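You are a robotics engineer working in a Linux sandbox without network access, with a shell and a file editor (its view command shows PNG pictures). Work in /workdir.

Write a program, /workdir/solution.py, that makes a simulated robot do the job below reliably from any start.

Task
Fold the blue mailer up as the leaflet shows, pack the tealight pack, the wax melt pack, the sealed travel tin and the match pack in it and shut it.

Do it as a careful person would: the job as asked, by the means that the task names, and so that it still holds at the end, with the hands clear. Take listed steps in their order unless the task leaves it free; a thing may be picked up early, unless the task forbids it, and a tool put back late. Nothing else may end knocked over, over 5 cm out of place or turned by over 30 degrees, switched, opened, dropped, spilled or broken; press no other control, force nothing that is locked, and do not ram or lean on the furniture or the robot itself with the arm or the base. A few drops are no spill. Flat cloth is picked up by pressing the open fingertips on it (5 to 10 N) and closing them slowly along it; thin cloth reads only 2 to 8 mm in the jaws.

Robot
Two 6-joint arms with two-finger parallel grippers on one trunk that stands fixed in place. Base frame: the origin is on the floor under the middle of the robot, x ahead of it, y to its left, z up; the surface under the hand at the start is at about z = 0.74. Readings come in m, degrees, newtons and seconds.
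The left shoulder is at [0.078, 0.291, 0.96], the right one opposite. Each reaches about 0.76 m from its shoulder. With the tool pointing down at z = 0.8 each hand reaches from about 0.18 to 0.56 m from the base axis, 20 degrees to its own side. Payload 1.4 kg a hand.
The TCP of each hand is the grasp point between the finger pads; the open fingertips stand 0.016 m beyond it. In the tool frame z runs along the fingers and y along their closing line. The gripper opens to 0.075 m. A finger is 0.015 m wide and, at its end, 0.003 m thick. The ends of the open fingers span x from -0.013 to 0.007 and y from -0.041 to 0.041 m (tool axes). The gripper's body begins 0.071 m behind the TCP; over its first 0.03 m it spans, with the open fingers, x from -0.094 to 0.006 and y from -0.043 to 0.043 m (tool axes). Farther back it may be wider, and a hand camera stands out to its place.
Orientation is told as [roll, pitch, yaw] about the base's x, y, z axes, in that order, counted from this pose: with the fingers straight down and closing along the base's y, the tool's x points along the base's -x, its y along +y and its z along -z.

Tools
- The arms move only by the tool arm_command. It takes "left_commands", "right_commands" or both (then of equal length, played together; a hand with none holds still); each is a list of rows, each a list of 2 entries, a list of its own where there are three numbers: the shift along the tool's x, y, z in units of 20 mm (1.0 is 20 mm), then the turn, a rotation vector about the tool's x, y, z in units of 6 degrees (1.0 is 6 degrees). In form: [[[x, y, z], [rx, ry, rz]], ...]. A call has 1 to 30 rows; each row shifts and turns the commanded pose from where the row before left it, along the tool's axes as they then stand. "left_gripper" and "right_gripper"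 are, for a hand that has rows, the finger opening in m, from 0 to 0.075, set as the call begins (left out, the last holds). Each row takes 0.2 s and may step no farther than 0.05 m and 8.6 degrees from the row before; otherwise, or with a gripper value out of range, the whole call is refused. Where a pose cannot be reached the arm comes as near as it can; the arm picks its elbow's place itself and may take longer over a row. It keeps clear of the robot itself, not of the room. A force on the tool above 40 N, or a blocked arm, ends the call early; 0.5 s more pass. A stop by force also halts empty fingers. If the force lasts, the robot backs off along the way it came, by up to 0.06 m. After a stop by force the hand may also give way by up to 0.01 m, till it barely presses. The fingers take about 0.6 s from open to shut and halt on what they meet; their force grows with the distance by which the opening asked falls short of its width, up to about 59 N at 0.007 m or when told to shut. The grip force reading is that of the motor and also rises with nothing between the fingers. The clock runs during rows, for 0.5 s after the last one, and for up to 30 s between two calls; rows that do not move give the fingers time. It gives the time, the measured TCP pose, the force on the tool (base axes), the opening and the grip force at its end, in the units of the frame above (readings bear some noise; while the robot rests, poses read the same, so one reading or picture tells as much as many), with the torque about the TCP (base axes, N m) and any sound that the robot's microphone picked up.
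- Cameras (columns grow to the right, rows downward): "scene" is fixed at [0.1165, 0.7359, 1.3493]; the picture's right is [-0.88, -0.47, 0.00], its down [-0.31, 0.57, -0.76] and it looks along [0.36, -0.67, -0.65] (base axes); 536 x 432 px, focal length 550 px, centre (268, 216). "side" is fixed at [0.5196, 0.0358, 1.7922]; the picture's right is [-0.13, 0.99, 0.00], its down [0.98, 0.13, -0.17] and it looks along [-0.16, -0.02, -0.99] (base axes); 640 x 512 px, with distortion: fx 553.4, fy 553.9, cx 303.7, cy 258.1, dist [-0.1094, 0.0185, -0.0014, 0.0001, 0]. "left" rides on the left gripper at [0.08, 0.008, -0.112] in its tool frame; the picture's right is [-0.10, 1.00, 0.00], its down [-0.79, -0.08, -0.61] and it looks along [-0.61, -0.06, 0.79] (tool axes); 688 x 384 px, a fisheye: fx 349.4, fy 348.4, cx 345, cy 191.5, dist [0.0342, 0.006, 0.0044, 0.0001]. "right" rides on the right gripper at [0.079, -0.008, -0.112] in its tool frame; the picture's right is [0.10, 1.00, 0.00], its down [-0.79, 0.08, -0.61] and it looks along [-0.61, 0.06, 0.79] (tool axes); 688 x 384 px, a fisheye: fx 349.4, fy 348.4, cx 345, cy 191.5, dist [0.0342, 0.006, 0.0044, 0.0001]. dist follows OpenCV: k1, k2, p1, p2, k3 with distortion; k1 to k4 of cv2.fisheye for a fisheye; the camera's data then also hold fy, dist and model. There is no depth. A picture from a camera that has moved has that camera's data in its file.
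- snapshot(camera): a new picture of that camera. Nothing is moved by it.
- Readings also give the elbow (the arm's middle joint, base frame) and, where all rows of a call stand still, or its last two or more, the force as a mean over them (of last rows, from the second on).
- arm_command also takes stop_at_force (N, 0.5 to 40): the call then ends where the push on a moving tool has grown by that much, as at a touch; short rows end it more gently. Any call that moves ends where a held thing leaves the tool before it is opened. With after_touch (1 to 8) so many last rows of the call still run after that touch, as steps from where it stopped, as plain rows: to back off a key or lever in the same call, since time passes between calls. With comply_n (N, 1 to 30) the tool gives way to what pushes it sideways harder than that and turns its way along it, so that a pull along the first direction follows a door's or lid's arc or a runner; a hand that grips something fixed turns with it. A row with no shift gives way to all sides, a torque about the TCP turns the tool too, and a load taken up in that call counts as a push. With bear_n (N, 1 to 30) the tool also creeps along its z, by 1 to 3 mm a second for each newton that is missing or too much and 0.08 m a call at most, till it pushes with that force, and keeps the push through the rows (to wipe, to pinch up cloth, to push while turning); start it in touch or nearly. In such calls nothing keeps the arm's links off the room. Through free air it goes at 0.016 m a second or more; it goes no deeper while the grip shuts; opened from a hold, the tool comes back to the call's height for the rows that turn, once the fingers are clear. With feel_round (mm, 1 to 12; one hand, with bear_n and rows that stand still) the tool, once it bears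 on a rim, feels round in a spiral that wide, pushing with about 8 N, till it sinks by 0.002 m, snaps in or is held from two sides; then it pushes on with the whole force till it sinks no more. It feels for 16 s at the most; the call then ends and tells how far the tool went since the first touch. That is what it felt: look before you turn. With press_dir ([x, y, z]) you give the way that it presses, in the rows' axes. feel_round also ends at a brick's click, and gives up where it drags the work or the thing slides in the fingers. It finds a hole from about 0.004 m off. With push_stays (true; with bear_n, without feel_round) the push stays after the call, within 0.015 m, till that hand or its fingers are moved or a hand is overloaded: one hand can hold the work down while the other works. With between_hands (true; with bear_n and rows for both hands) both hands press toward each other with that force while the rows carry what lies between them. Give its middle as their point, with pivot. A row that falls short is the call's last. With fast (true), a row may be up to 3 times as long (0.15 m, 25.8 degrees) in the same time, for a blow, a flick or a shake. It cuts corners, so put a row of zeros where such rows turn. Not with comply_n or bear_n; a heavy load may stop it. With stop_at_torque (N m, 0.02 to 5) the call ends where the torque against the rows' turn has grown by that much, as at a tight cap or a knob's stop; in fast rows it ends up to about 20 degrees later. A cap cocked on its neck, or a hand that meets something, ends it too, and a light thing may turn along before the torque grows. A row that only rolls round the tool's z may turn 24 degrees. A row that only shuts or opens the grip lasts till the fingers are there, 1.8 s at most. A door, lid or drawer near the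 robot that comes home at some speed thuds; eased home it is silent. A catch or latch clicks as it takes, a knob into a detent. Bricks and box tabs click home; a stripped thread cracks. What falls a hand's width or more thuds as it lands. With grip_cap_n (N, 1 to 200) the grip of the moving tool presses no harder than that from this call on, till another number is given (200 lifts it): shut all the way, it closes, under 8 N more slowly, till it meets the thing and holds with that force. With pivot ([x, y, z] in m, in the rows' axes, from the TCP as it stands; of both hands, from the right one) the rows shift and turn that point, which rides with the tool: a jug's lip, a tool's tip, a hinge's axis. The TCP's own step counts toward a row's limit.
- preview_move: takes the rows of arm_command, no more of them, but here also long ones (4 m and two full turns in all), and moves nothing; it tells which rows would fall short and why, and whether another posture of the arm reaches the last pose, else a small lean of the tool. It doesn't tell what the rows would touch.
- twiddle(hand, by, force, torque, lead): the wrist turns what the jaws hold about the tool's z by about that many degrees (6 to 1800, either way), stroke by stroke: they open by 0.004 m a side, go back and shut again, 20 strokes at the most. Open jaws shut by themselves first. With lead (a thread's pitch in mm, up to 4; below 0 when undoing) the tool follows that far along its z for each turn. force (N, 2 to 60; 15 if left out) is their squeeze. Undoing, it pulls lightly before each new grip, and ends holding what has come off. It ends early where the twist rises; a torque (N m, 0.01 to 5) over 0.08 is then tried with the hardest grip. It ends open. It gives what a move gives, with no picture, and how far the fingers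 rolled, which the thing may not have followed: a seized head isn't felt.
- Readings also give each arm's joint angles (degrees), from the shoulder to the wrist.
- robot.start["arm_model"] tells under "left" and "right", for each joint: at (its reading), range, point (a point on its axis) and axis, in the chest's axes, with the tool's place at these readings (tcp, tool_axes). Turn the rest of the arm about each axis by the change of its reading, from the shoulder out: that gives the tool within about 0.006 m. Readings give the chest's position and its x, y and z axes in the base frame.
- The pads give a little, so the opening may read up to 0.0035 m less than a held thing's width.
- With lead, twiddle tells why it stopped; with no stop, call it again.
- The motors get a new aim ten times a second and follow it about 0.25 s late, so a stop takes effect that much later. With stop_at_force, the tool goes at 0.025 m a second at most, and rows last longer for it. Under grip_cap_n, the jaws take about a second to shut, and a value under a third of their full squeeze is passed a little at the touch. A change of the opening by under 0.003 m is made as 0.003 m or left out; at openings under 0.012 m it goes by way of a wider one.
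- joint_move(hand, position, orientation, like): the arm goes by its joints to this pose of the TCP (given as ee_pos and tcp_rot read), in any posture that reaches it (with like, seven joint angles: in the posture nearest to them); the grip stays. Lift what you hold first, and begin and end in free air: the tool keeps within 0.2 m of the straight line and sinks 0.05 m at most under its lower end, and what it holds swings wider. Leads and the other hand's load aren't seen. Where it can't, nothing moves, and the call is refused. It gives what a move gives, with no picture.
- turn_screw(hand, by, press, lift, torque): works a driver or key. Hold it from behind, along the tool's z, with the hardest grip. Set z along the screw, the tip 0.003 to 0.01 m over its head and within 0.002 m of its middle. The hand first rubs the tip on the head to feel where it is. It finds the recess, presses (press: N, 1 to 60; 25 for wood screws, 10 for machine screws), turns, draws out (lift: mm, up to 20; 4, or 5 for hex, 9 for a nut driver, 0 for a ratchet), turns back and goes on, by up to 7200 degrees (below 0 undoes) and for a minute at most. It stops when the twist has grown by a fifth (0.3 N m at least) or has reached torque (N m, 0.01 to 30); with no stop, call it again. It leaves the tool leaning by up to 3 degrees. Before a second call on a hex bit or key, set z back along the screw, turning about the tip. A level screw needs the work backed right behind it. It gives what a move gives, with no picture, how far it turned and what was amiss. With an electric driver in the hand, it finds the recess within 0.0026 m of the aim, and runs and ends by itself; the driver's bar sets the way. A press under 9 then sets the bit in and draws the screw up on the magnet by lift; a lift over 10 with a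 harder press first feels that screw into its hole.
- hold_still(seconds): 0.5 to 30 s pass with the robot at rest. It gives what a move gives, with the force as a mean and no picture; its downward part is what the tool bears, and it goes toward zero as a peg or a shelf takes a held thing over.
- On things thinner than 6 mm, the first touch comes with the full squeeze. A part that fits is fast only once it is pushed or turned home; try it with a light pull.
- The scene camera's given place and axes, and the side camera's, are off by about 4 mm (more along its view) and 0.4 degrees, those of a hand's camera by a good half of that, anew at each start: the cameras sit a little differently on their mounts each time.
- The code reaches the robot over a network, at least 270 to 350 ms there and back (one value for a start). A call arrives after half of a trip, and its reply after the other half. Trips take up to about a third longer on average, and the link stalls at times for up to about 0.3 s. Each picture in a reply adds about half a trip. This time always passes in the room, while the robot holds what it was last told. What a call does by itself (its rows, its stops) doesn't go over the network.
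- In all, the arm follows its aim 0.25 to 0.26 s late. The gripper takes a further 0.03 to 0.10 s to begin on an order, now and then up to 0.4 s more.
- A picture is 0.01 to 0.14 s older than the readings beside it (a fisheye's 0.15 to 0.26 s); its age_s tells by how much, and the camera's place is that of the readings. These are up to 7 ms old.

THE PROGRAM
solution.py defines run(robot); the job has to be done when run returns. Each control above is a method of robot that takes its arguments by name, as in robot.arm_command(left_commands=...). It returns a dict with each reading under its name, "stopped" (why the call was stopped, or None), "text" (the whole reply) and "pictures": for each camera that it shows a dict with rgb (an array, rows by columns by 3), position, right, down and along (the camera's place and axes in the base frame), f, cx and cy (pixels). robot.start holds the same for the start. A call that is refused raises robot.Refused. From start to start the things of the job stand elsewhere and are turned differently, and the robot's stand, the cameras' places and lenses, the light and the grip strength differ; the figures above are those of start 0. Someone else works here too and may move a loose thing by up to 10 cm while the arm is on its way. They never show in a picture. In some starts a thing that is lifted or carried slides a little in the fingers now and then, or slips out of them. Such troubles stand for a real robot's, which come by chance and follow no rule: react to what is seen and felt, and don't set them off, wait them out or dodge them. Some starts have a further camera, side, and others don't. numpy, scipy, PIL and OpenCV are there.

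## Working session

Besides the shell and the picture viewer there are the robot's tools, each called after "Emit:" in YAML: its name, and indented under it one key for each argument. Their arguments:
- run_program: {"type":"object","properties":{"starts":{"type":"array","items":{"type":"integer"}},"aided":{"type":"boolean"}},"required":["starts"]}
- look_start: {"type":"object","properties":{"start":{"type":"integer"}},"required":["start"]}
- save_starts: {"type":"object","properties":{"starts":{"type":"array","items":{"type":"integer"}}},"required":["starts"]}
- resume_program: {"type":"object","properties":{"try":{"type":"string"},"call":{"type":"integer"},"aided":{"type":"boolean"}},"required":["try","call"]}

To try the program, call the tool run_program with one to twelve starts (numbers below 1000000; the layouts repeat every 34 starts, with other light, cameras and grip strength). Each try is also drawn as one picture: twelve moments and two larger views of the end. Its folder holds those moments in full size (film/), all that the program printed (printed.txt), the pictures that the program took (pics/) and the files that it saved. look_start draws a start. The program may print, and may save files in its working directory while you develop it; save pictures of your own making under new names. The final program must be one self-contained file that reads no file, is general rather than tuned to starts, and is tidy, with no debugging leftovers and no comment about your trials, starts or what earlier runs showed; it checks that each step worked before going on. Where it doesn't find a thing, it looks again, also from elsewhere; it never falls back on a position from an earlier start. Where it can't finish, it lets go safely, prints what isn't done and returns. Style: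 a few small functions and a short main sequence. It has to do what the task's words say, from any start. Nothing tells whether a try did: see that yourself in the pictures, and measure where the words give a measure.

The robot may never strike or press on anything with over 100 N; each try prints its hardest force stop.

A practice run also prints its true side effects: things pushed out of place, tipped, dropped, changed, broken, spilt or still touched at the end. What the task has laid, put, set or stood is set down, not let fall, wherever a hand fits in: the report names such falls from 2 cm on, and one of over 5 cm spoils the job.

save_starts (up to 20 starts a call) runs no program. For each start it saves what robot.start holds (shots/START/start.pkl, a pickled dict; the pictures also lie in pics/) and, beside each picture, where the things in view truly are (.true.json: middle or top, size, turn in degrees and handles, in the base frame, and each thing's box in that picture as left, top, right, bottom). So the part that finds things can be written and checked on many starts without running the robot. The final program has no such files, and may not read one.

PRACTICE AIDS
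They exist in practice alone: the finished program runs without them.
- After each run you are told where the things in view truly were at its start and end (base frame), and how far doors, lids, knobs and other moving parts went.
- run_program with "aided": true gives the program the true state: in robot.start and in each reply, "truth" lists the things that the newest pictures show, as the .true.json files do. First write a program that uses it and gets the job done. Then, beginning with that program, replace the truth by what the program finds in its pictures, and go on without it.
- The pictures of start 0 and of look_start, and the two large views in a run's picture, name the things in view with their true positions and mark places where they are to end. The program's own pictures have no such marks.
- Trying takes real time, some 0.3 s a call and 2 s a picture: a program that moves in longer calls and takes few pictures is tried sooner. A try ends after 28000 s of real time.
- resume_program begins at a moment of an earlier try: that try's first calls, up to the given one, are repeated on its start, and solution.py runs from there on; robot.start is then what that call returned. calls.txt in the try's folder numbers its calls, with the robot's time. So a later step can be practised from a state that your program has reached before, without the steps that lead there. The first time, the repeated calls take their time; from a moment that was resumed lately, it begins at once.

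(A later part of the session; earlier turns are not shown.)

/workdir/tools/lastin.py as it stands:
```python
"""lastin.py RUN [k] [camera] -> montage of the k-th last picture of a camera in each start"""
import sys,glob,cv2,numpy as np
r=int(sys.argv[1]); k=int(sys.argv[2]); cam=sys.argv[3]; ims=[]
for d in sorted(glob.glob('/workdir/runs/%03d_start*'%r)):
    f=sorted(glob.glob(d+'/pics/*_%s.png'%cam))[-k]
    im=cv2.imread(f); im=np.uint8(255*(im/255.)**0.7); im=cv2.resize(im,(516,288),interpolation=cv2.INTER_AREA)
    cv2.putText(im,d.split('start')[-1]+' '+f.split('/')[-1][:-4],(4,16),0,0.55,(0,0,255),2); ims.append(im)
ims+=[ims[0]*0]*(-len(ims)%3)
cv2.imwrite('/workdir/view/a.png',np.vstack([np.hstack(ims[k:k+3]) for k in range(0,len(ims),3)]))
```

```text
truly, parts that move: blue mailer right outer wall turns from 90 (shut) to 0 (open) degrees: -0 at the start, -0 to 90.6 on the way, 89.6 at the end; blue mailer right back ear turns from 90 (shut) to 0 (open) degrees: 0 at the start, -51.4 to 172 on the way, 89.5 at the end; blue mailer right wall top turns from 90 (shut) to 0 (open) degrees: 0 at the start, 0 to 99 on the way, 80.5 at the end; blue mailer right inner wall turns from 90 (shut) to 0 (open) degrees: 0 at the start, 0 to 111.7 on the way, 98.7 at the end; blue mailer back wall turns from 90 (shut) to 0 (open) degrees: -0 at the start, -0 to 152.8 on the way, 91.2 at the end; blue mailer right front ear turns from 90 (shut) to 0 (open) degrees: -0 at the start, -26.7 to 166.3 on the way, 89.5 at the end; blue mailer right lid wing turns from 90 (shut) to 0 (open) degrees: 0 at the start, 0 to 172 on the way, 91.3 at the end; blue mailer front wall turns from 90 (shut) to 0 (open) degrees: 0 at the start, 0 to 146.3 on the way, 89.2 at the end

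start 132: the program ran to its end; ended at 946 s after 520 calls; force stops 0; side effects: none; picture: runs/105_start132/film.png
truly, at the start (base frame, m): blue mailer middle [0.452, 0.168, 0.741], turned 84.0 degrees; tealight pack middle [0.293, 0.424, 0.749], turned -20.0 degrees; blue mailer inside top [0.448, 0.168, 0.743], turned 84.0 degrees; wax melt pack middle [0.402, 0.448, 0.749], turned 103.0 degrees; sealed travel tin middle [0.352, -0.204, 0.75], turned 91.0 degrees; match pack middle [0.505, -0.139, 0.748], turned -87.0 degrees; blue votive cup middle [0.34, -0.46, 0.766], turned -90.0 degrees; white votive cup middle [0.44, -0.46, 0.766], turned -90.0 degrees; blue mailer right back ear middle [0.379, 0.293, 0.741], turned to 0.0 degrees (shut 90.0, open 0.0); blue mailer right lid wing middle [0.289, 0.29, 0.741], turned to 0.0 degrees (shut 90.0, open 0.0); blue mailer back wall middle [0.365, 0.177, 0.741], turned to -0.0 degrees (shut 90.0, open 0.0); blue mailer lid middle [0.279, 0.187, 0.741], turned to -0.0 degrees (shut 90.0, open 0.0); green votive cup middle [0.34, -0.56, 0.766], turned -90.0 degrees; red votive cup middle [0.44, -0.56, 0.766], turned -90.0 degrees; blue mailer right outer wall middle [0.466, 0.289, 0.741], turned to -0.0 degrees (shut 90.0, open 0.0); blue mailer right wall top middle [0.469, 0.322, 0.741], turned to 0.0 degrees (shut 90.0, open 0.0)
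truly, at the end (base frame, m): blue votive cup middle [0.34, -0.46, 0.766], turned -90.0 degrees; white votive cup middle [0.44, -0.46, 0.766], turned -90.0 degrees; blue mailer left wall top middle [0.402, 0.099, 0.8], turned to 80.4 degrees (shut 90.0, open 0.0); green votive cup middle [0.34, -0.56, 0.766], turned -90.0 degrees; blue mailer right wall top middle [0.402, -0.082, 0.8], turned to 80.8 degrees (shut 90.0, open 0.0); blue mailer left outer wall middle [0.402, 0.102, 0.771], turned to 89.6 degrees (shut 90.0, open 0.0); blue mailer left inner wall middle [0.402, 0.095, 0.772], turned to 98.8 degrees (shut 90.0, open 0.0); blue mailer left lid wing middle [0.402, 0.09, 0.776], turned to 91.7 degrees (shut 90.0, open 0.0); blue mailer right outer wall middle [0.402, -0.085, 0.771], turned to 89.6 degrees (shut 90.0, open 0.0); blue mailer right inner wall middle [0.402, -0.078, 0.772], turned to 98.4 degrees (shut 90.0, open 0.0); blue mailer right lid wing middle [0.402, -0.073, 0.776], turned to 92.3 degrees (shut 90.0, open 0.0); red votive cup middle [0.44, -0.56, 0.766], turned -90.0 degrees; blue mailer front wall middle [0.342, 0.008, 0.77], turned to 89.1 degrees (shut 90.0, open 0.0); blue mailer lid middle [0.402, 0.008, 0.797], turned to 91.0 degrees (shut 90.0, open 0.0); blue mailer back wall middle [0.46, 0.008, 0.771], turned to 91.3 degrees (shut 90.0, open 0.0)
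truly, parts that move: blue mailer right back ear turns from 90 (shut) to 0 (open) degrees: 0 at the start, -33.3 to 172 on the way, 89.5 at the end; blue mailer right lid wing turns from 90 (shut) to 0 (open) degrees: 0 at the start, 0 to 172 on the way, 92.3 at the end; blue mailer back wall turns from 90 (shut) to 0 (open) degrees: -0 at the start, -0 to 148.1 on the way, 91.3 at the end; blue mailer lid turns from 90 (shut) to 0 (open) degrees: -0 at the start, -10.6 to 91 on the way, 91 at the end; blue mailer right outer wall turns from 90 (shut) to 0 (open) degrees: -0 at the start, -0.7 to 90.6 on the way, 89.6 at the end; blue mailer right wall top turns from 90 (shut) to 0 (open) degrees: 0 at the start, -0.1 to 99.2 on the way, 80.8 at the end; blue mailer tuck flap turns from 90 (shut) to 0 (open) degrees: -0 at the start, -0 to 125.4 on the way, 88.6 at the end; blue mailer right inner wall turns from 90 (shut) to 0 (open) degrees: 0 at the start, 0 to 105.4 on the way, 98.4 at the end

start 133: the program ran to its end; ended at 919 s after 502 calls; force stops 0; side effects: none; picture: runs/105_start133/film.png
truly, at the start (base frame, m): blue mailer middle [0.341, -0.089, 0.741], turned -69.0 degrees; tealight pack middle [0.437, 0.295, 0.749], turned 21.0 degrees; blue mailer inside top [0.344, -0.088, 0.743], turned -69.0 degrees; wax melt pack middle [0.296, 0.184, 0.749], turned -72.0 degrees; sealed travel tin middle [0.397, -0.4, 0.75], turned 99.0 degrees; match pack middle [0.577, -0.253, 0.748], turned -173.0 degrees; blue mailer left wall top middle [0.285, 0.055, 0.741], turned to 0.0 degrees (shut 90.0, open 0.0); blue mailer left inner wall middle [0.274, 0.085, 0.741], turned to 0.0 degrees (shut 90.0, open 0.0); blue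 mailer left outer wall middle [0.297, 0.025, 0.741], turned to -0.0 degrees (shut 90.0, open 0.0); blue mailer right outer wall middle [0.385, -0.204, 0.741], turned to -0.0 degrees (shut 90.0, open 0.0); blue mailer right front ear middle [0.301, -0.229, 0.741], turned to -0.0 degrees (shut 90.0, open 0.0); blue mailer right wall top middle [0.396, -0.234, 0.741], turned to 0.0 degrees (shut 90.0, open 0.0); blue mailer left front ear middle [0.218, -0.012, 0.741], turned to -0.0 degrees (shut 90.0, open 0.0); blue mailer right inner wall middle [0.408, -0.264, 0.741], turned to 0.0 degrees (shut 90.0, open 0.0); blue mailer left back ear middle [0.38, 0.05, 0.741], turned to 0.0 degrees (shut 90.0, open 0.0); blue mailer front wall middle [0.259, -0.121, 0.741], turned to 0.0 degrees (shut 90.0, open 0.0)
truly, at the end (base frame, m): blue mailer middle [0.412, 0.005, 0.741], turned -92.0 degrees; blue votive cup middle [0.34, -0.56, 0.766], turned -90.0 degrees; blue mailer left wall top middle [0.415, 0.095, 0.8], turned to 80.6 degrees (shut 90.0, open 0.0); blue mailer right wall top middle [0.409, -0.085, 0.8], turned to 81.7 degrees (shut 90.0, open 0.0); blue mailer left outer wall middle [0.415, 0.099, 0.771], turned to 89.6 degrees (shut 90.0, open 0.0); blue mailer right outer wall middle [0.409, -0.088, 0.771], turned to 89.6 degrees (shut 90.0, open 0.0); blue mailer left inner wall middle [0.415, 0.092, 0.772], turned to 98.6 degrees (shut 90.0, open 0.0); blue mailer right inner wall middle [0.409, -0.081, 0.772], turned to 97.5 degrees (shut 90.0, open 0.0); blue mailer right lid wing middle [0.409, -0.076, 0.776], turned to 91.3 degrees (shut 90.0, open 0.0); white votive cup middle [0.44, -0.56, 0.766], turned -90.0 degrees; blue mailer front wall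 middle [0.352, 0.007, 0.77], turned to 89.1 degrees (shut 90.0, open 0.0); blue mailer tuck flap middle [0.355, 0.007, 0.769], turned to 88.6 degrees (shut 90.0, open 0.0); blue mailer lid middle [0.412, 0.005, 0.797], turned to 91.0 degrees (shut 90.0, open 0.0); green votive cup middle [0.34, -0.66, 0.766], turned -90.0 degrees; red votive cup middle [0.44, -0.66, 0.766], turned -90.0 degrees; blue mailer back wall middle [0.47, 0.003, 0.771], turned to 91.3 degrees (shut 90.0, open 0.0)
truly, parts that move: blue mailer left wall top turns from 90 (shut) to 0 (open) degrees: 0 at the start, 0 to 99 on the way, 80.6 at the end; blue mailer left inner wall turns from 90 (shut) to 0 (open) degrees: 0 at the start, 0 to 108.5 on the way, 98.6 at the end; blue mailer left outer wall turns from 90 (shut) to 0 (open) degrees: -0 at the start, -0 to 90.6 on the way, 89.6 at the end; blue mailer right outer wall turns from 90 (shut) to 0 (open) degrees: -0 at the start, -0 to 90.6 on the way, 89.6 at the end; blue mailer right front ear turns from 90 (shut) to 0 (open) degrees: -0 at the start, -25.9 to 166.9 on the way, 89.5 at the end; blue mailer right wall top turns from 90 (shut) to 0 (open) degrees: 0 at the start, 0 to 99 on the way, 81.7 at the end; blue mailer left front ear turns from 90 (shut) to 0 (open) degrees: -0 at the start, -25.9 to 166.9 on the way, 89.5 at the end; blue mailer right inner wall turns from 90 (shut) to 0 (open) degrees: 0 at the start, 0 to 111.2 on the way, 97.5 at the end

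start 134: the program ran to its end; ended at 927 s after 509 calls; force stops 0; side effects: none; picture: runs/105_start134/film.png
truly, at the start (base frame, m): blue mailer middle [0.421, 0.066, 0.741], turned -76.0 degrees; tealight pack middle [0.407, 0.35, 0.749], turned 8.0 degrees; blue mailer inside top [0.425, 0.067, 0.743], turned -76.0 degrees; wax melt pack middle [0.667, 0.337, 0.749], turned -18.0 degrees; sealed travel tin middle [0.644, -0.296, 0.75], turned -88.0 degrees; match pack middle [0.588, -0.167, 0.748], turned -105.0 degrees; blue mailer left outer wall middle [0.391, 0.185, 0.741], turned to -0.0 degrees (shut 90.0, open 0.0); blue mailer left wall top middle [0.383, 0.217, 0.741], turned to 0.0 degrees (shut 90.0, open 0.0); blue mailer left front ear middle [0.309, 0.158, 0.741], turned to -0.0 degrees (shut 90.0, open 0.0); blue mailer left inner wall middle [0.376, 0.247, 0.741], turned to 0.0 degrees (shut 90.0, open 0.0); blue mailer left back ear middle [0.477, 0.2, 0.741], turned to 0.0 degrees (shut 90.0, open 0.0); blue mailer front wall middle [0.336, 0.045, 0.741], turned to 0.0 degrees (shut 90.0, open 0.0); blue mailer back wall middle [0.506, 0.088, 0.741], turned to -0.0 degrees (shut 90.0, open 0.0); blue votive cup middle [0.44, -0.51, 0.766], turned -90.0 degrees; blue mailer left lid wing middle [0.566, 0.209, 0.741], turned to 0.0 degrees (shut 90.0, open 0.0); blue mailer right front ear middle [0.365, -0.067, 0.741], turned to -0.0 degrees (shut 90.0, open 0.0)
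truly, at the end (base frame, m): blue votive cup middle [0.44, -0.51, 0.766], turned -90.0 degrees; blue mailer left wall top middle [0.423, 0.101, 0.8], turned to 80.4 degrees (shut 90.0, open 0.0); blue mailer left outer wall middle [0.424, 0.104, 0.771], turned to 89.6 degrees (shut 90.0, open 0.0); blue mailer right wall top middle [0.417, -0.08, 0.8], turned to 82.1 degrees (shut 90.0, open 0.0); blue mailer left inner wall middle [0.423, 0.097, 0.772], turned to 98.8 degrees (shut 90.0, open 0.0); blue mailer right outer wall middle [0.417, -0.083, 0.771], turned to 89.6 degrees (shut 90.0, open 0.0); blue mailer right inner wall middle [0.417, -0.076, 0.772], turned to 97.1 degrees (shut 90.0, open 0.0); blue mailer right lid wing middle [0.418, -0.071, 0.776], turned to 91.3 degrees (shut 90.0, open 0.0); white votive cup middle [0.54, -0.51, 0.766], turned -90.0 degrees; blue mailer front wall middle [0.361, 0.013, 0.77], turned to 89.2 degrees (shut 90.0, open 0.0); blue mailer tuck flap middle [0.364, 0.012, 0.769], turned to 88.4 degrees (shut 90.0, open 0.0); green votive cup middle [0.44, -0.61, 0.766], turned -90.0 degrees; blue mailer lid middle [0.421, 0.011, 0.797], turned to 91.1 degrees (shut 90.0, open 0.0); blue mailer back wall middle [0.479, 0.009, 0.771], turned to 91.2 degrees (shut 90.0, open 0.0); red votive cup middle [0.54, -0.61, 0.766], turned -90.0 degrees
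truly, parts that move: blue mailer left outer wall turns from 90 (shut) to 0 (open) degrees: -0 at the start, -0 to 90.6 on the way, 89.6 at the end; blue mailer left wall top turns from 90 (shut) to 0 (open) degrees: 0 at the start, 0 to 98.7 on the way, 80.4 at the end; blue mailer left front ear turns from 90 (shut) to 0 (open) degrees: -0 at the start, -27.5 to 166.4 on the way, 89.5 at the end; blue mailer left inner wall turns from 90 (shut) to 0 (open) degrees: 0 at the start, 0 to 111.2 on the way, 98.8 at the end; blue mailer left back ear turns from 90 (shut) to 0 (open) degrees: 0 at the start, -29.2 to 172 on the way, 89.5 at the end; blue mailer front wall turns from 90 (shut) to 0 (open) degrees: 0 at the start, 0 to 146.4 on the way, 89.2 at the end; blue mailer back wall turns from 90 (shut) to 0 (open) degrees: -0 at the start, -0 to 147.2 on the way, 91.2 at the end; blue mailer left lid wing turns from 90 (shut) to 0 (open) degrees: 0 at the start, -1.3 to 172 on the way, 91.6 at the end

start 135: the program ran to its end; ended at 990 s after 544 calls; force stops 0; side effects: none; picture: runs/105_start135/film.png
truly, at the start (base frame, m): blue mailer middle [0.382, -0.031, 0.741], turned -95.0 degrees; tealight pack middle [0.513, 0.181, 0.749], turned 111.0 degrees; blue mailer inside top [0.386, -0.032, 0.743], turned -95.0 degrees; wax melt pack middle [0.499, 0.31, 0.749], turned -130.0 degrees; sealed travel tin middle [0.462, -0.268, 0.75], turned 171.0 degrees; match pack middle [0.518, -0.418, 0.748], turned -172.0 degrees; blue mailer right outer wall middle [0.371, -0.153, 0.741], turned to -0.0 degrees (shut 90.0, open 0.0); blue mailer right wall top middle [0.368, -0.186, 0.741], turned to 0.0 degrees (shut 90.0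, open 0.0); blue mailer right inner wall middle [0.365, -0.217, 0.741], turned to 0.0 degrees (shut 90.0, open 0.0); blue mailer right front ear middle [0.285, -0.139, 0.741], turned to -0.0 degrees (shut 90.0, open 0.0); blue mailer right back ear middle [0.458, -0.154, 0.741], turned to 0.0 degrees (shut 90.0, open 0.0); blue mailer front wall middle [0.294, -0.024, 0.741], turned to 0.0 degrees (shut 90.0, open 0.0); blue mailer back wall middle [0.469, -0.039, 0.741], turned to -0.0 degrees (shut 90.0, open 0.0); blue mailer left front ear middle [0.305, 0.092, 0.741], turned to -0.0 degrees (shut 90.0, open 0.0); blue mailer right lid wing middle [0.548, -0.15, 0.741], turned to 0.0 degrees (shut 90.0, open 0.0); blue mailer left outer wall middle [0.392, 0.091, 0.741], turned to -0.0 degrees (shut 90.0, open 0.0)
truly, at the end (base frame, m): blue mailer left wall top middle [0.408, 0.095, 0.8], turned to 80.0 degrees (shut 90.0, open 0.0); blue mailer right wall top middle [0.398, -0.085, 0.8], turned to 81.5 degrees (shut 90.0, open 0.0); blue mailer left outer wall middle [0.409, 0.098, 0.771], turned to 89.6 degrees (shut 90.0, open 0.0); blue mailer left inner wall middle [0.408, 0.091, 0.772], turned to 99.2 degrees (shut 90.0, open 0.0); blue votive cup middle [0.39, -0.56, 0.766], turned -90.0 degrees; blue mailer right outer wall middle [0.398, -0.089, 0.771], turned to 89.6 degrees (shut 90.0, open 0.0); blue mailer right inner wall middle [0.399, -0.082, 0.772], turned to 97.7 degrees (shut 90.0, open 0.0); blue mailer right lid wing middle [0.399, -0.076, 0.776], turned to 92.1 degrees (shut 90.0, open 0.0); white votive cup middle [0.49, -0.56, 0.766], turned -90.0 degrees; blue mailer front wall middle [0.344, 0.008, 0.77], turned to 89.1 degrees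 (shut 90.0, open 0.0); blue mailer tuck flap middle [0.347, 0.008, 0.769], turned to 88.6 degrees (shut 90.0, open 0.0); blue mailer lid middle [0.404, 0.005, 0.797], turned to 91.0 degrees (shut 90.0, open 0.0); green votive cup middle [0.39, -0.66, 0.766], turned -90.0 degrees; blue mailer back wall middle [0.462, 0.001, 0.771], turned to 91.3 degrees (shut 90.0, open 0.0); red votive cup middle [0.49, -0.66, 0.766], turned -90.0 degrees
truly, parts that move: blue mailer right outer wall turns from 90 (shut) to 0 (open) degrees: -0 at the start, -0 to 90.6 on the way, 89.6 at the end; blue mailer right wall top turns from 90 (shut) to 0 (open) degrees: 0 at the start, 0 to 98.8 on the way, 81.5 at the end; blue mailer right inner wall turns from 90 (shut) to 0 (open) degrees: 0 at the start, 0 to 110.5 on the way, 97.7 at the end; blue mailer right front ear turns from 90 (shut) to 0 (open) degrees: -0 at the start, -36 to 166 on the way, 89.5 at the end; blue mailer right back ear turns from 90 (shut) to 0 (open) degrees: 0 at the start, -35.8 to 172 on the way, 89.5 at the end; blue mailer front wall turns from 90 (shut) to 0 (open) degrees: 0 at the start, 0 to 149 on the way, 89.1 at the end; blue mailer back wall turns from 90 (shut) to 0 (open) degrees: -0 at the start, -0 to 148.7 on the way, 91.3 at the end; blue mailer left front ear turns from 90 (shut) to 0 (open) degrees: -0 at the start, -36 to 166.8 on the way, 89.5 at the end

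start 136: the program ran to its end; ended at 899 s after 502 calls; force stops 0; side effects: none; picture: runs/105_start136/film.png
truly, at the start (base frame, m): blue mailer middle [0.363, 0.011, 0.741], turned -43.0 degrees; tealight pack middle [0.249, 0.328, 0.749], turned -103.0 degrees; blue mailer inside top [0.365, 0.014, 0.743], turned -43.0 degrees; wax melt pack middle [0.353, 0.337, 0.749], turned 24.0 degrees; sealed travel tin middle [0.365, -0.221, 0.75], turned 72.0 degrees; match pack middle [0.401, -0.306, 0.748], turned -26.0 degrees; blue mailer left back ear middle [0.337, 0.154, 0.741], turned to 0.0 degrees (shut 90.0, open 0.0); blue mailer left lid wing middle [0.407, 0.21, 0.741], turned to 0.0 degrees (shut 90.0, open 0.0); blue mailer left outer wall middle [0.273, 0.095, 0.741], turned to -0.0 degrees (shut 90.0, open 0.0); blue mailer left wall top middle [0.249, 0.117, 0.741], turned to 0.0 degrees (shut 90.0, open 0.0); blue mailer back wall middle [0.423, 0.076, 0.741], turned to -0.0 degrees (shut 90.0, open 0.0); blue mailer left inner wall middle [0.226, 0.139, 0.741], turned to 0.0 degrees (shut 90.0, open 0.0); blue mailer lid middle [0.482, 0.139, 0.741], turned to -0.0 degrees (shut 90.0, open 0.0); blue mailer front wall middle [0.303, -0.053, 0.741], turned to 0.0 degrees (shut 90.0, open 0.0); blue mailer tuck flap middle [0.538, 0.199, 0.741], turned to -0.0 degrees (shut 90.0, open 0.0); blue mailer left front ear middle [0.219, 0.027, 0.741], turned to -0.0 degrees (shut 90.0, open 0.0)
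truly, at the end (base frame, m): blue mailer middle [0.411, 0.008, 0.741], turned -89.0 degrees; blue votive cup middle [0.34, -0.46, 0.766], turned -90.0 degrees; white votive cup middle [0.44, -0.46, 0.766], turned -90.0 degrees; green votive cup middle [0.34, -0.56, 0.766], turned -90.0 degrees; blue mailer left wall top middle [0.41, 0.098, 0.8], turned to 80.7 degrees (shut 90.0, open 0.0); blue mailer left outer wall middle [0.41, 0.102, 0.771], turned to 89.6 degrees (shut 90.0, open 0.0); blue mailer right wall top middle [0.412, -0.082, 0.8], turned to 80.3 degrees (shut 90.0, open 0.0); blue mailer left inner wall middle [0.41, 0.095, 0.772], turned to 98.5 degrees (shut 90.0, open 0.0); blue mailer right outer wall middle [0.412, -0.085, 0.771], turned to 89.6 degrees (shut 90.0, open 0.0); blue mailer right inner wall middle [0.412, -0.078, 0.772], turned to 98.9 degrees (shut 90.0, open 0.0); red votive cup middle [0.44, -0.56, 0.766], turned -90.0 degrees; blue mailer front wall middle [0.351, 0.007, 0.77], turned to 89.3 degrees (shut 90.0, open 0.0); blue mailer tuck flap middle [0.354, 0.007, 0.769], turned to 88.4 degrees (shut 90.0, open 0.0); blue mailer lid middle [0.411, 0.008, 0.797], turned to 91.1 degrees (shut 90.0, open 0.0); blue mailer back wall middle [0.469, 0.009, 0.771], turned to 91.2 degrees (shut 90.0, open 0.0)
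truly, parts that move: blue mailer left back ear turns from 90 (shut) to 0 (open) degrees: 0 at the start, -44.8 to 172 on the way, 89.5 at the end; blue mailer left lid wing turns from 90 (shut) to 0 (open) degrees: 0 at the start, -1.4 to 172 on the way, 91.8 at the end; blue mailer left outer wall turns from 90 (shut) to 0 (open) degrees: -0 at the start, -0 to 90.6 on the way, 89.6 at the end; blue mailer left wall top turns from 90 (shut) to 0 (open) degrees: 0 at the start, 0 to 98.9 on the way, 80.7 at the end; blue mailer back wall turns from 90 (shut) to 0 (open) degrees: -0 at the start, -0 to 150.9 on the way, 91.2 at the end; blue mailer left inner wall turns from 90 (shut) to 0 (open) degrees: 0 at the start, 0 to 111.3 on the way, 98.5 at the end; blue mailer lid turns from 90 (shut) to 0 (open) degrees: -0 at the start, -14.5 to 91.1 on the way, 91.1 at the end; blue mailer front wall turns from 90 (shut) to 0 (open) degrees: 0 at the start, 0 to 148.7 on the way, 89.3 at the end

start 137: the program ran to its end; ended at 920 s after 505 calls; force stops 0; side effects: none; picture: runs/105_start137/film.png
truly, at the start (base frame, m): blue mailer middle [0.404, 0.16, 0.741], turned 165.0 degrees; tealight pack middle [0.368, 0.424, 0.749], turned -6.0 degrees; blue mailer inside top [0.403, 0.157, 0.743], turned 165.0 degrees; wax melt pack middle [0.461, 0.346, 0.749], turned -92.0 degrees; sealed travel tin middle [0.395, -0.283, 0.75], turned 175.0 degrees; match pack middle [0.491, -0.186, 0.748], turned -36.0 degrees; blue mailer tuck flap middle [0.337, -0.088, 0.741], turned to -0.0 degrees (shut 90.0, open 0.0); blue mailer lid middle [0.358, -0.008, 0.741], turned to -0.0 degrees (shut 90.0, open 0.0); blue mailer right lid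 wing middle [0.258, 0.018, 0.741], turned to 0.0 degrees (shut 90.0, open 0.0); blue mailer left lid wing middle [0.458, -0.036, 0.741], turned to 0.0 degrees (shut 90.0, open 0.0); blue mailer back wall middle [0.381, 0.075, 0.741], turned to -0.0 degrees (shut 90.0, open 0.0); blue mailer right back ear middle [0.269, 0.107, 0.741], turned to 0.0 degrees (shut 90.0, open 0.0); blue mailer right front ear middle [0.315, 0.275, 0.741], turned to -0.0 degrees (shut 90.0, open 0.0); blue mailer left back ear middle [0.493, 0.046, 0.741], turned to 0.0 degrees (shut 90.0, open 0.0); blue mailer right outer wall middle [0.286, 0.193, 0.741], turned to -0.0 degrees (shut 90.0, open 0.0); blue mailer front wall middle [0.427, 0.245, 0.741], turned to 0.0 degrees (shut 90.0, open 0.0)
truly, at the end (base frame, m): blue mailer middle [0.426, 0.0, 0.741], turned -87.0 degrees; blue votive cup middle [0.34, -0.46, 0.766], turned -90.0 degrees; white votive cup middle [0.44, -0.46, 0.766], turned -90.0 degrees; green votive cup middle [0.34, -0.56, 0.766], turned -90.0 degrees; blue mailer left wall top middle [0.421, 0.09, 0.8], turned to 80.1 degrees (shut 90.0, open 0.0); blue mailer left outer wall middle [0.421, 0.093, 0.771], turned to 89.6 degrees (shut 90.0, open 0.0); blue mailer right wall top middle [0.431, -0.091, 0.8], turned to 80.6 degrees (shut 90.0, open 0.0); blue mailer left inner wall middle [0.422, 0.086, 0.772], turned to 99.1 degrees (shut 90.0, open 0.0); blue mailer right outer wall middle [0.432, -0.094, 0.771], turned to 89.6 degrees (shut 90.0, open 0.0); red votive cup middle [0.44, -0.56, 0.766], turned -90.0 degrees; blue mailer right inner wall middle [0.431, -0.087, 0.772], turned to 98.6 degrees (shut 90.0, open 0.0); blue mailer right lid wing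 middle [0.431, -0.082, 0.776], turned to 92.1 degrees (shut 90.0, open 0.0); blue mailer front wall middle [0.367, -0.004, 0.77], turned to 89.2 degrees (shut 90.0, open 0.0); blue mailer lid middle [0.427, 0.0, 0.797], turned to 91.1 degrees (shut 90.0, open 0.0); blue mailer back wall middle [0.485, 0.003, 0.771], turned to 91.2 degrees (shut 90.0, open 0.0)
truly, parts that move: blue mailer tuck flap turns from 90 (shut) to 0 (open) degrees: -0 at the start, -0 to 119.6 on the way, 88.5 at the end; blue mailer lid turns from 90 (shut) to 0 (open) degrees: -0 at the start, -21.2 to 91.1 on the way, 91.1 at the end; blue mailer right lid wing turns from 90 (shut) to 0 (open) degrees: 0 at the start, 0 to 172 on the way, 92.1 at the end; blue mailer left lid wing turns from 90 (shut) to 0 (open) degrees: 0 at the start, -1.3 to 172 on the way, 92.6 at the end; blue mailer back wall turns from 90 (shut) to 0 (open) degrees: -0 at the start, -0 to 155.2 on the way, 91.2 at the end; blue mailer right back ear turns from 90 (shut) to 0 (open) degrees: 0 at the start, -59.6 to 172 on the way, 89.5 at the end; blue mailer right front ear turns from 90 (shut) to 0 (open) degrees: -0 at the start, -31.2 to 166.6 on the way, 89.5 at the end; blue mailer left back ear turns from 90 (shut) to 0 (open) degrees: 0 at the start, -59.6 to 172 on the way, 89.5 at the end

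start 138: the program ran to its end; ended at 914 s after 504 calls; force stops 0; side effects: none; picture: runs/105_start138/film.png
truly, at the start (base frame, m): blue mailer middle [0.312, -0.066, 0.741], turned -109.0 degrees; tealight pack middle [0.271, 0.24, 0.749], turned -80.0 degrees; blue mailer inside top [0.316, -0.068, 0.743], turned -109.0 degrees; wax melt pack middle [0.51, 0.255, 0.749], turned -26.0 degrees; sealed travel tin middle [0.272, -0.382, 0.75], turned -158.0 degrees; match pack middle [0.598, -0.283, 0.748], turned -77.0 degrees; blue mailer right back ear middle [0.356, -0.204, 0.741], turned to 0.0 degrees (shut 90.0, open 0.0); blue mailer right outer wall middle [0.272, -0.182, 0.741], turned to -0.0 degrees (shut 90.0, open 0.0); blue mailer right wall top middle [0.262, -0.213, 0.741], turned to 0.0 degrees (shut 90.0, open 0.0); blue mailer right inner wall middle [0.252, -0.243, 0.741], turned to 0.0 degrees (shut 90.0, open 0.0); blue mailer right lid wing middle [0.445, -0.221, 0.741], turned to 0.0 degrees (shut 90.0, open 0.0); blue mailer back wall middle [0.395, -0.095, 0.741], turned to -0.0 degrees (shut 90.0, open 0.0); blue mailer left front ear middle [0.267, 0.072, 0.741], turned to -0.0 degrees (shut 90.0, open 0.0); blue mailer right front ear middle [0.192, -0.148, 0.741], turned to -0.0 degrees (shut 90.0, open 0.0); blue mailer left outer wall middle [0.351, 0.05, 0.741], turned to -0.0 degrees (shut 90.0, open 0.0); blue mailer left wall top middle [0.362, 0.08, 0.741], turned to 0.0 degrees (shut 90.0, open 0.0)
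truly, at the end (base frame, m): blue mailer left wall top middle [0.41, 0.099, 0.8], turned to 80.6 degrees (shut 90.0, open 0.0); blue mailer left outer wall middle [0.41, 0.102, 0.771], turned to 89.6 degrees (shut 90.0, open 0.0); blue mailer left inner wall middle [0.41, 0.095, 0.772], turned to 98.6 degrees (shut 90.0, open 0.0); blue mailer right wall top middle [0.405, -0.082, 0.8], turned to 81.0 degrees (shut 90.0, open 0.0); blue mailer right outer wall middle [0.405, -0.085, 0.771], turned to 89.6 degrees (shut 90.0, open 0.0); blue mailer right inner wall middle [0.405, -0.078, 0.772], turned to 98.2 degrees (shut 90.0, open 0.0); blue mailer right lid wing middle [0.405, -0.073, 0.776], turned to 91.3 degrees (shut 90.0, open 0.0); blue votive cup middle [0.34, -0.61, 0.766], turned -90.0 degrees; blue mailer front wall middle [0.348, 0.01, 0.77], turned to 89.1 degrees (shut 90.0, open 0.0); white votive cup middle [0.44, -0.61, 0.766], turned -90.0 degrees; blue mailer lid middle [0.408, 0.009, 0.797], turned to 91.0 degrees (shut 90.0, open 0.0); blue mailer back wall middle [0.466, 0.007, 0.771], turned to 91.3 degrees (shut 90.0, open 0.0); green votive cup middle [0.34, -0.71, 0.766], turned -90.0 degrees; red votive cup middle [0.44, -0.71, 0.766], turned -90.0 degrees
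truly, parts that move: blue mailer right back ear turns from 90 (shut) to 0 (open) degrees: 0 at the start, -28.5 to 172 on the way, 89.5 at the end; blue mailer right outer wall turns from 90 (shut) to 0 (open) degrees: -0 at the start, -0 to 90.7 on the way, 89.6 at the end; blue mailer right wall top turns from 90 (shut) to 0 (open) degrees: 0 at the start, 0 to 98.5 on the way, 81 at the end; blue mailer right inner wall turns from 90 (shut) to 0 (open) degrees: 0 at the start, -0.1 to 110.4 on the way, 98.2 at the end; blue mailer right lid wing turns from 90 (shut) to 0 (open) degrees: 0 at the start, 0 to 172 on the way, 91.3 at the end; blue mailer back wall turns from 90 (shut) to 0 (open) degrees: -0 at the start, -0 to 147.1 on the way, 91.3 at the end; blue mailer left front ear turns from 90 (shut) to 0 (open) degrees: -0 at the start, -26.2 to 166.9 on the way, 89.5 at the end; blue mailer right front ear turns from 90 (shut) to 0 (open) degrees: -0 at the start, -26.2 to 167 on the way, 89.5 at the end

start 139: the program ran to its end; ended at 949 s after 518 calls; force stops 0; side effects: none; picture: runs/105_start139/film.png
truly, at the start (base frame, m): blue mailer middle [0.454, -0.006, 0.741], turned -91.0 degrees; tealight pack middle [0.342, 0.173, 0.749], turned 23.0 degrees; blue mailer inside top [0.458, -0.006, 0.743], turned -91.0 degrees; wax melt pack middle [0.633, 0.259, 0.749], turned -49.0 degrees; sealed travel tin middle [0.413, -0.314, 0.75], turned -1.0 degrees; match pack middle [0.582, -0.28, 0.748], turned 88.0 degrees; blue mailer right front ear middle [0.366, -0.121, 0.741], turned to -0.0 degrees (shut 90.0, open 0.0); blue mailer left front ear middle [0.369, 0.112, 0.741], turned to -0.0 degrees (shut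 90.0, open 0.0); blue mailer right wall top middle [0.452, -0.161, 0.741], turned to 0.0 degrees (shut 90.0, open 0.0); blue mailer right outer wall middle [0.453, -0.128, 0.741], turned to -0.0 degrees (shut 90.0, open 0.0); blue mailer front wall middle [0.367, -0.005, 0.741], turned to 0.0 degrees (shut 90.0, open 0.0); blue mailer right inner wall middle [0.452, -0.192, 0.741], turned to 0.0 degrees (shut 90.0, open 0.0); blue mailer left outer wall middle [0.456, 0.117, 0.741], turned to -0.0 degrees (shut 90.0, open 0.0); blue mailer left wall top middle [0.457, 0.149, 0.741], turned to 0.0 degrees (shut 90.0, open 0.0); blue mailer left inner wall middle [0.457, 0.181, 0.741], turned to 0.0 degrees (shut 90.0, open 0.0); blue mailer right back ear middle [0.539, -0.123, 0.741], turned to 0.0 degrees (shut 90.0, open 0.0)
truly, at the end (base frame, m): blue mailer left wall top middle [0.409, 0.097, 0.8], turned to 80.6 degrees (shut 90.0, open 0.0); blue mailer left outer wall middle [0.409, 0.1, 0.771], turned to 89.6 degrees (shut 90.0, open 0.0); blue mailer right wall top middle [0.404, -0.083, 0.8], turned to 81.3 degrees (shut 90.0, open 0.0); blue mailer left inner wall middle [0.409, 0.093, 0.772], turned to 98.5 degrees (shut 90.0, open 0.0); blue mailer right outer wall middle [0.404, -0.087, 0.771], turned to 89.6 degrees (shut 90.0, open 0.0); blue mailer right inner wall middle [0.405, -0.08, 0.772], turned to 97.9 degrees (shut 90.0, open 0.0); blue mailer right lid wing middle [0.405, -0.075, 0.776], turned to 91.3 degrees (shut 90.0, open 0.0); blue votive cup middle [0.44, -0.56, 0.766], turned -90.0 degrees; blue mailer front wall middle [0.347, 0.008, 0.77], turned to 89.1 degrees (shut 90.0, open 0.0); blue mailer tuck flap middle [0.35, 0.008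, 0.769], turned to 88.5 degrees (shut 90.0, open 0.0); blue mailer lid middle [0.407, 0.007, 0.797], turned to 91.0 degrees (shut 90.0, open 0.0); white votive cup middle [0.54, -0.56, 0.766], turned -90.0 degrees; blue mailer back wall middle [0.465, 0.005, 0.771], turned to 91.3 degrees (shut 90.0, open 0.0); green votive cup middle [0.44, -0.66, 0.766], turned -90.0 degrees; red votive cup middle [0.54, -0.66, 0.766], turned -90.0 degrees
truly, parts that move: blue mailer right front ear turns from 90 (shut) to 0 (open) degrees: -0 at the start, -27.9 to 166.8 on the way, 89.5 at the end; blue mailer left front ear turns from 90 (shut) to 0 (open) degrees: -0 at the start, -27.9 to 166.6 on the way, 89.5 at the end; blue mailer right wall top turns from 90 (shut) to 0 (open) degrees: 0 at the start, 0 to 98.8 on the way, 81.3 at the end; blue mailer right outer wall turns from 90 (shut) to 0 (open) degrees: -0 at the start, -0 to 90.6 on the way, 89.6 at the end; blue mailer front wall turns from 90 (shut) to 0 (open) degrees: 0 at the start, 0 to 146.8 on the way, 89.1 at the end; blue mailer right inner wall turns from 90 (shut) to 0 (open) degrees: 0 at the start, 0 to 109 on the way, 97.9 at the end; blue mailer left outer wall turns from 90 (shut) to 0 (open) degrees: -0 at the start, -0 to 90.6 on the way, 89.6 at the end; blue mailer left wall top turns from 90 (shut) to 0 (open) degrees: 0 at the start, 0 to 99 on the way, 80.6 at the end

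start 140: the program ran to its end; ended at 872 s after 504 calls; force stops 0; side effects: none; picture: runs/105_start140/film.png
truly, at the start (base frame, m): blue mailer middle [0.426, 0.05, 0.741], turned -88.0 degrees; tealight pack middle [0.369, 0.321, 0.749], turned 16.0 degrees; blue mailer inside top [0.43, 0.05, 0.743], turned -88.0 degrees; wax melt pack middle [0.477, 0.34, 0.749], turned -47.0 degrees; sealed travel tin middle [0.514, -0.243, 0.75], turned -172.0 degrees; match pack middle [0.483, -0.314, 0.748], turned -15.0 degrees; blue mailer left front ear middle [0.335, 0.163, 0.741], turned to -0.0 degrees (shut 90.0, open 0.0); blue mailer right front ear middle [0.343, -0.069, 0.741], turned to -0.0 degrees (shut 90.0, open 0.0); blue mailer left outer wall middle [0.421, 0.172, 0.741], turned to -0.0 degrees (shut 90.0, open 0.0); blue mailer left wall top middle [0.42, 0.205, 0.741], turned to 0.0 degrees (shut 90.0, open 0.0); blue mailer left inner wall middle [0.419, 0.237, 0.741], turned to 0.0 degrees (shut 90.0, open 0.0); blue mailer front wall middle [0.338, 0.047, 0.741], turned to 0.0 degrees (shut 90.0, open 0.0); blue mailer right wall top middle [0.432, -0.105, 0.741], turned to 0.0 degrees (shut 90.0, open 0.0); blue mailer right inner wall middle [0.433, -0.137, 0.741], turned to 0.0 degrees (shut 90.0, open 0.0); blue mailer right outer wall middle [0.43, -0.072, 0.741], turned to -0.0 degrees (shut 90.0, open 0.0); blue mailer left back ear middle [0.508, 0.169, 0.741], turned to 0.0 degrees (shut 90.0, open 0.0)
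truly, at the end (base frame, m): blue votive cup middle [0.39, -0.51, 0.766], turned -90.0 degrees; blue mailer left wall top middle [0.424, 0.097, 0.8], turned to 79.9 degrees (shut 90.0, open 0.0); blue mailer right wall top middle [0.414, -0.083, 0.8], turned to 80.4 degrees (shut 90.0, open 0.0); blue mailer left outer wall middle [0.424, 0.1, 0.771], turned to 89.6 degrees (shut 90.0, open 0.0); blue mailer left inner wall middle [0.424, 0.093, 0.772], turned to 99.3 degrees (shut 90.0, open 0.0); blue mailer right outer wall middle [0.413, -0.086, 0.771], turned to 89.6 degrees (shut 90.0, open 0.0); blue mailer right inner wall middle [0.414, -0.079, 0.772], turned to 98.8 degrees (shut 90.0, open 0.0); blue mailer right lid wing middle [0.414, -0.074, 0.776], turned to 91.0 degrees (shut 90.0, open 0.0); white votive cup middle [0.49, -0.51, 0.766], turned -90.0 degrees; green votive cup middle [0.39, -0.61, 0.766], turned -90.0 degrees; blue mailer front wall middle [0.36, 0.01, 0.77], turned to 89.3 degrees (shut 90.0, open 0.0); blue mailer tuck flap middle [0.363, 0.01, 0.769], turned to 88.4 degrees (shut 90.0, open 0.0); blue mailer lid middle [0.419, 0.007, 0.797], turned to 91.2 degrees (shut 90.0, open 0.0); red votive cup middle [0.49, -0.61, 0.766], turned -90.0 degrees; blue mailer back wall middle [0.477, 0.004, 0.771], turned to 91.1 degrees (shut 90.0, open 0.0)
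truly, parts that move: blue mailer left front ear turns from 90 (shut) to 0 (open) degrees: -0 at the start, -37.2 to 167 on the way, 89.5 at the end; blue mailer right front ear turns from 90 (shut) to 0 (open) degrees: -0 at the start, -37.2 to 166.4 on the way, 89.5 at the end; blue mailer left outer wall turns from 90 (shut) to 0 (open) degrees: -0 at the start, -0 to 90.6 on the way, 89.6 at the end; blue mailer left wall top turns from 90 (shut) to 0 (open) degrees: 0 at the start, 0 to 99 on the way, 79.9 at the end; blue mailer left inner wall turns from 90 (shut) to 0 (open) degrees: 0 at the start, 0 to 111 on the way, 99.3 at the end; blue mailer front wall turns from 90 (shut) to 0 (open) degrees: 0 at the start, 0 to 149.3 on the way, 89.3 at the end; blue mailer right wall top turns from 90 (shut) to 0 (open) degrees: 0 at the start, 0 to 99 on the way, 80.4 at the end; blue mailer right inner wall turns from 90 (shut) to 0 (open) degrees: 0 at the start, 0 to 111.4 on the way, 98.8 at the end
```

```bash
cd /workdir; for d in runs/105_start*; do echo "$d jm=$(grep -c joint_move $d/calls.txt) printed=[$(cat $d/printed.txt)]"; done; python3 tools/lastin.py 105 2 left
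```

```text
runs/105_start129 jm=2 printed=[]
runs/105_start130 jm=0 printed=[]
runs/105_start131 jm=0 printed=[]
runs/105_start132 jm=0 printed=[]
runs/105_start133 jm=0 printed=[]
runs/105_start134 jm=0 printed=[]
runs/105_start135 jm=0 printed=[]
runs/105_start136 jm=0 printed=[]
runs/105_start137 jm=0 printed=[]
runs/105_start138 jm=0 printed=[]
runs/105_start139 jm=0 printed=[]
runs/105_start140 jm=0 printed=[]
```

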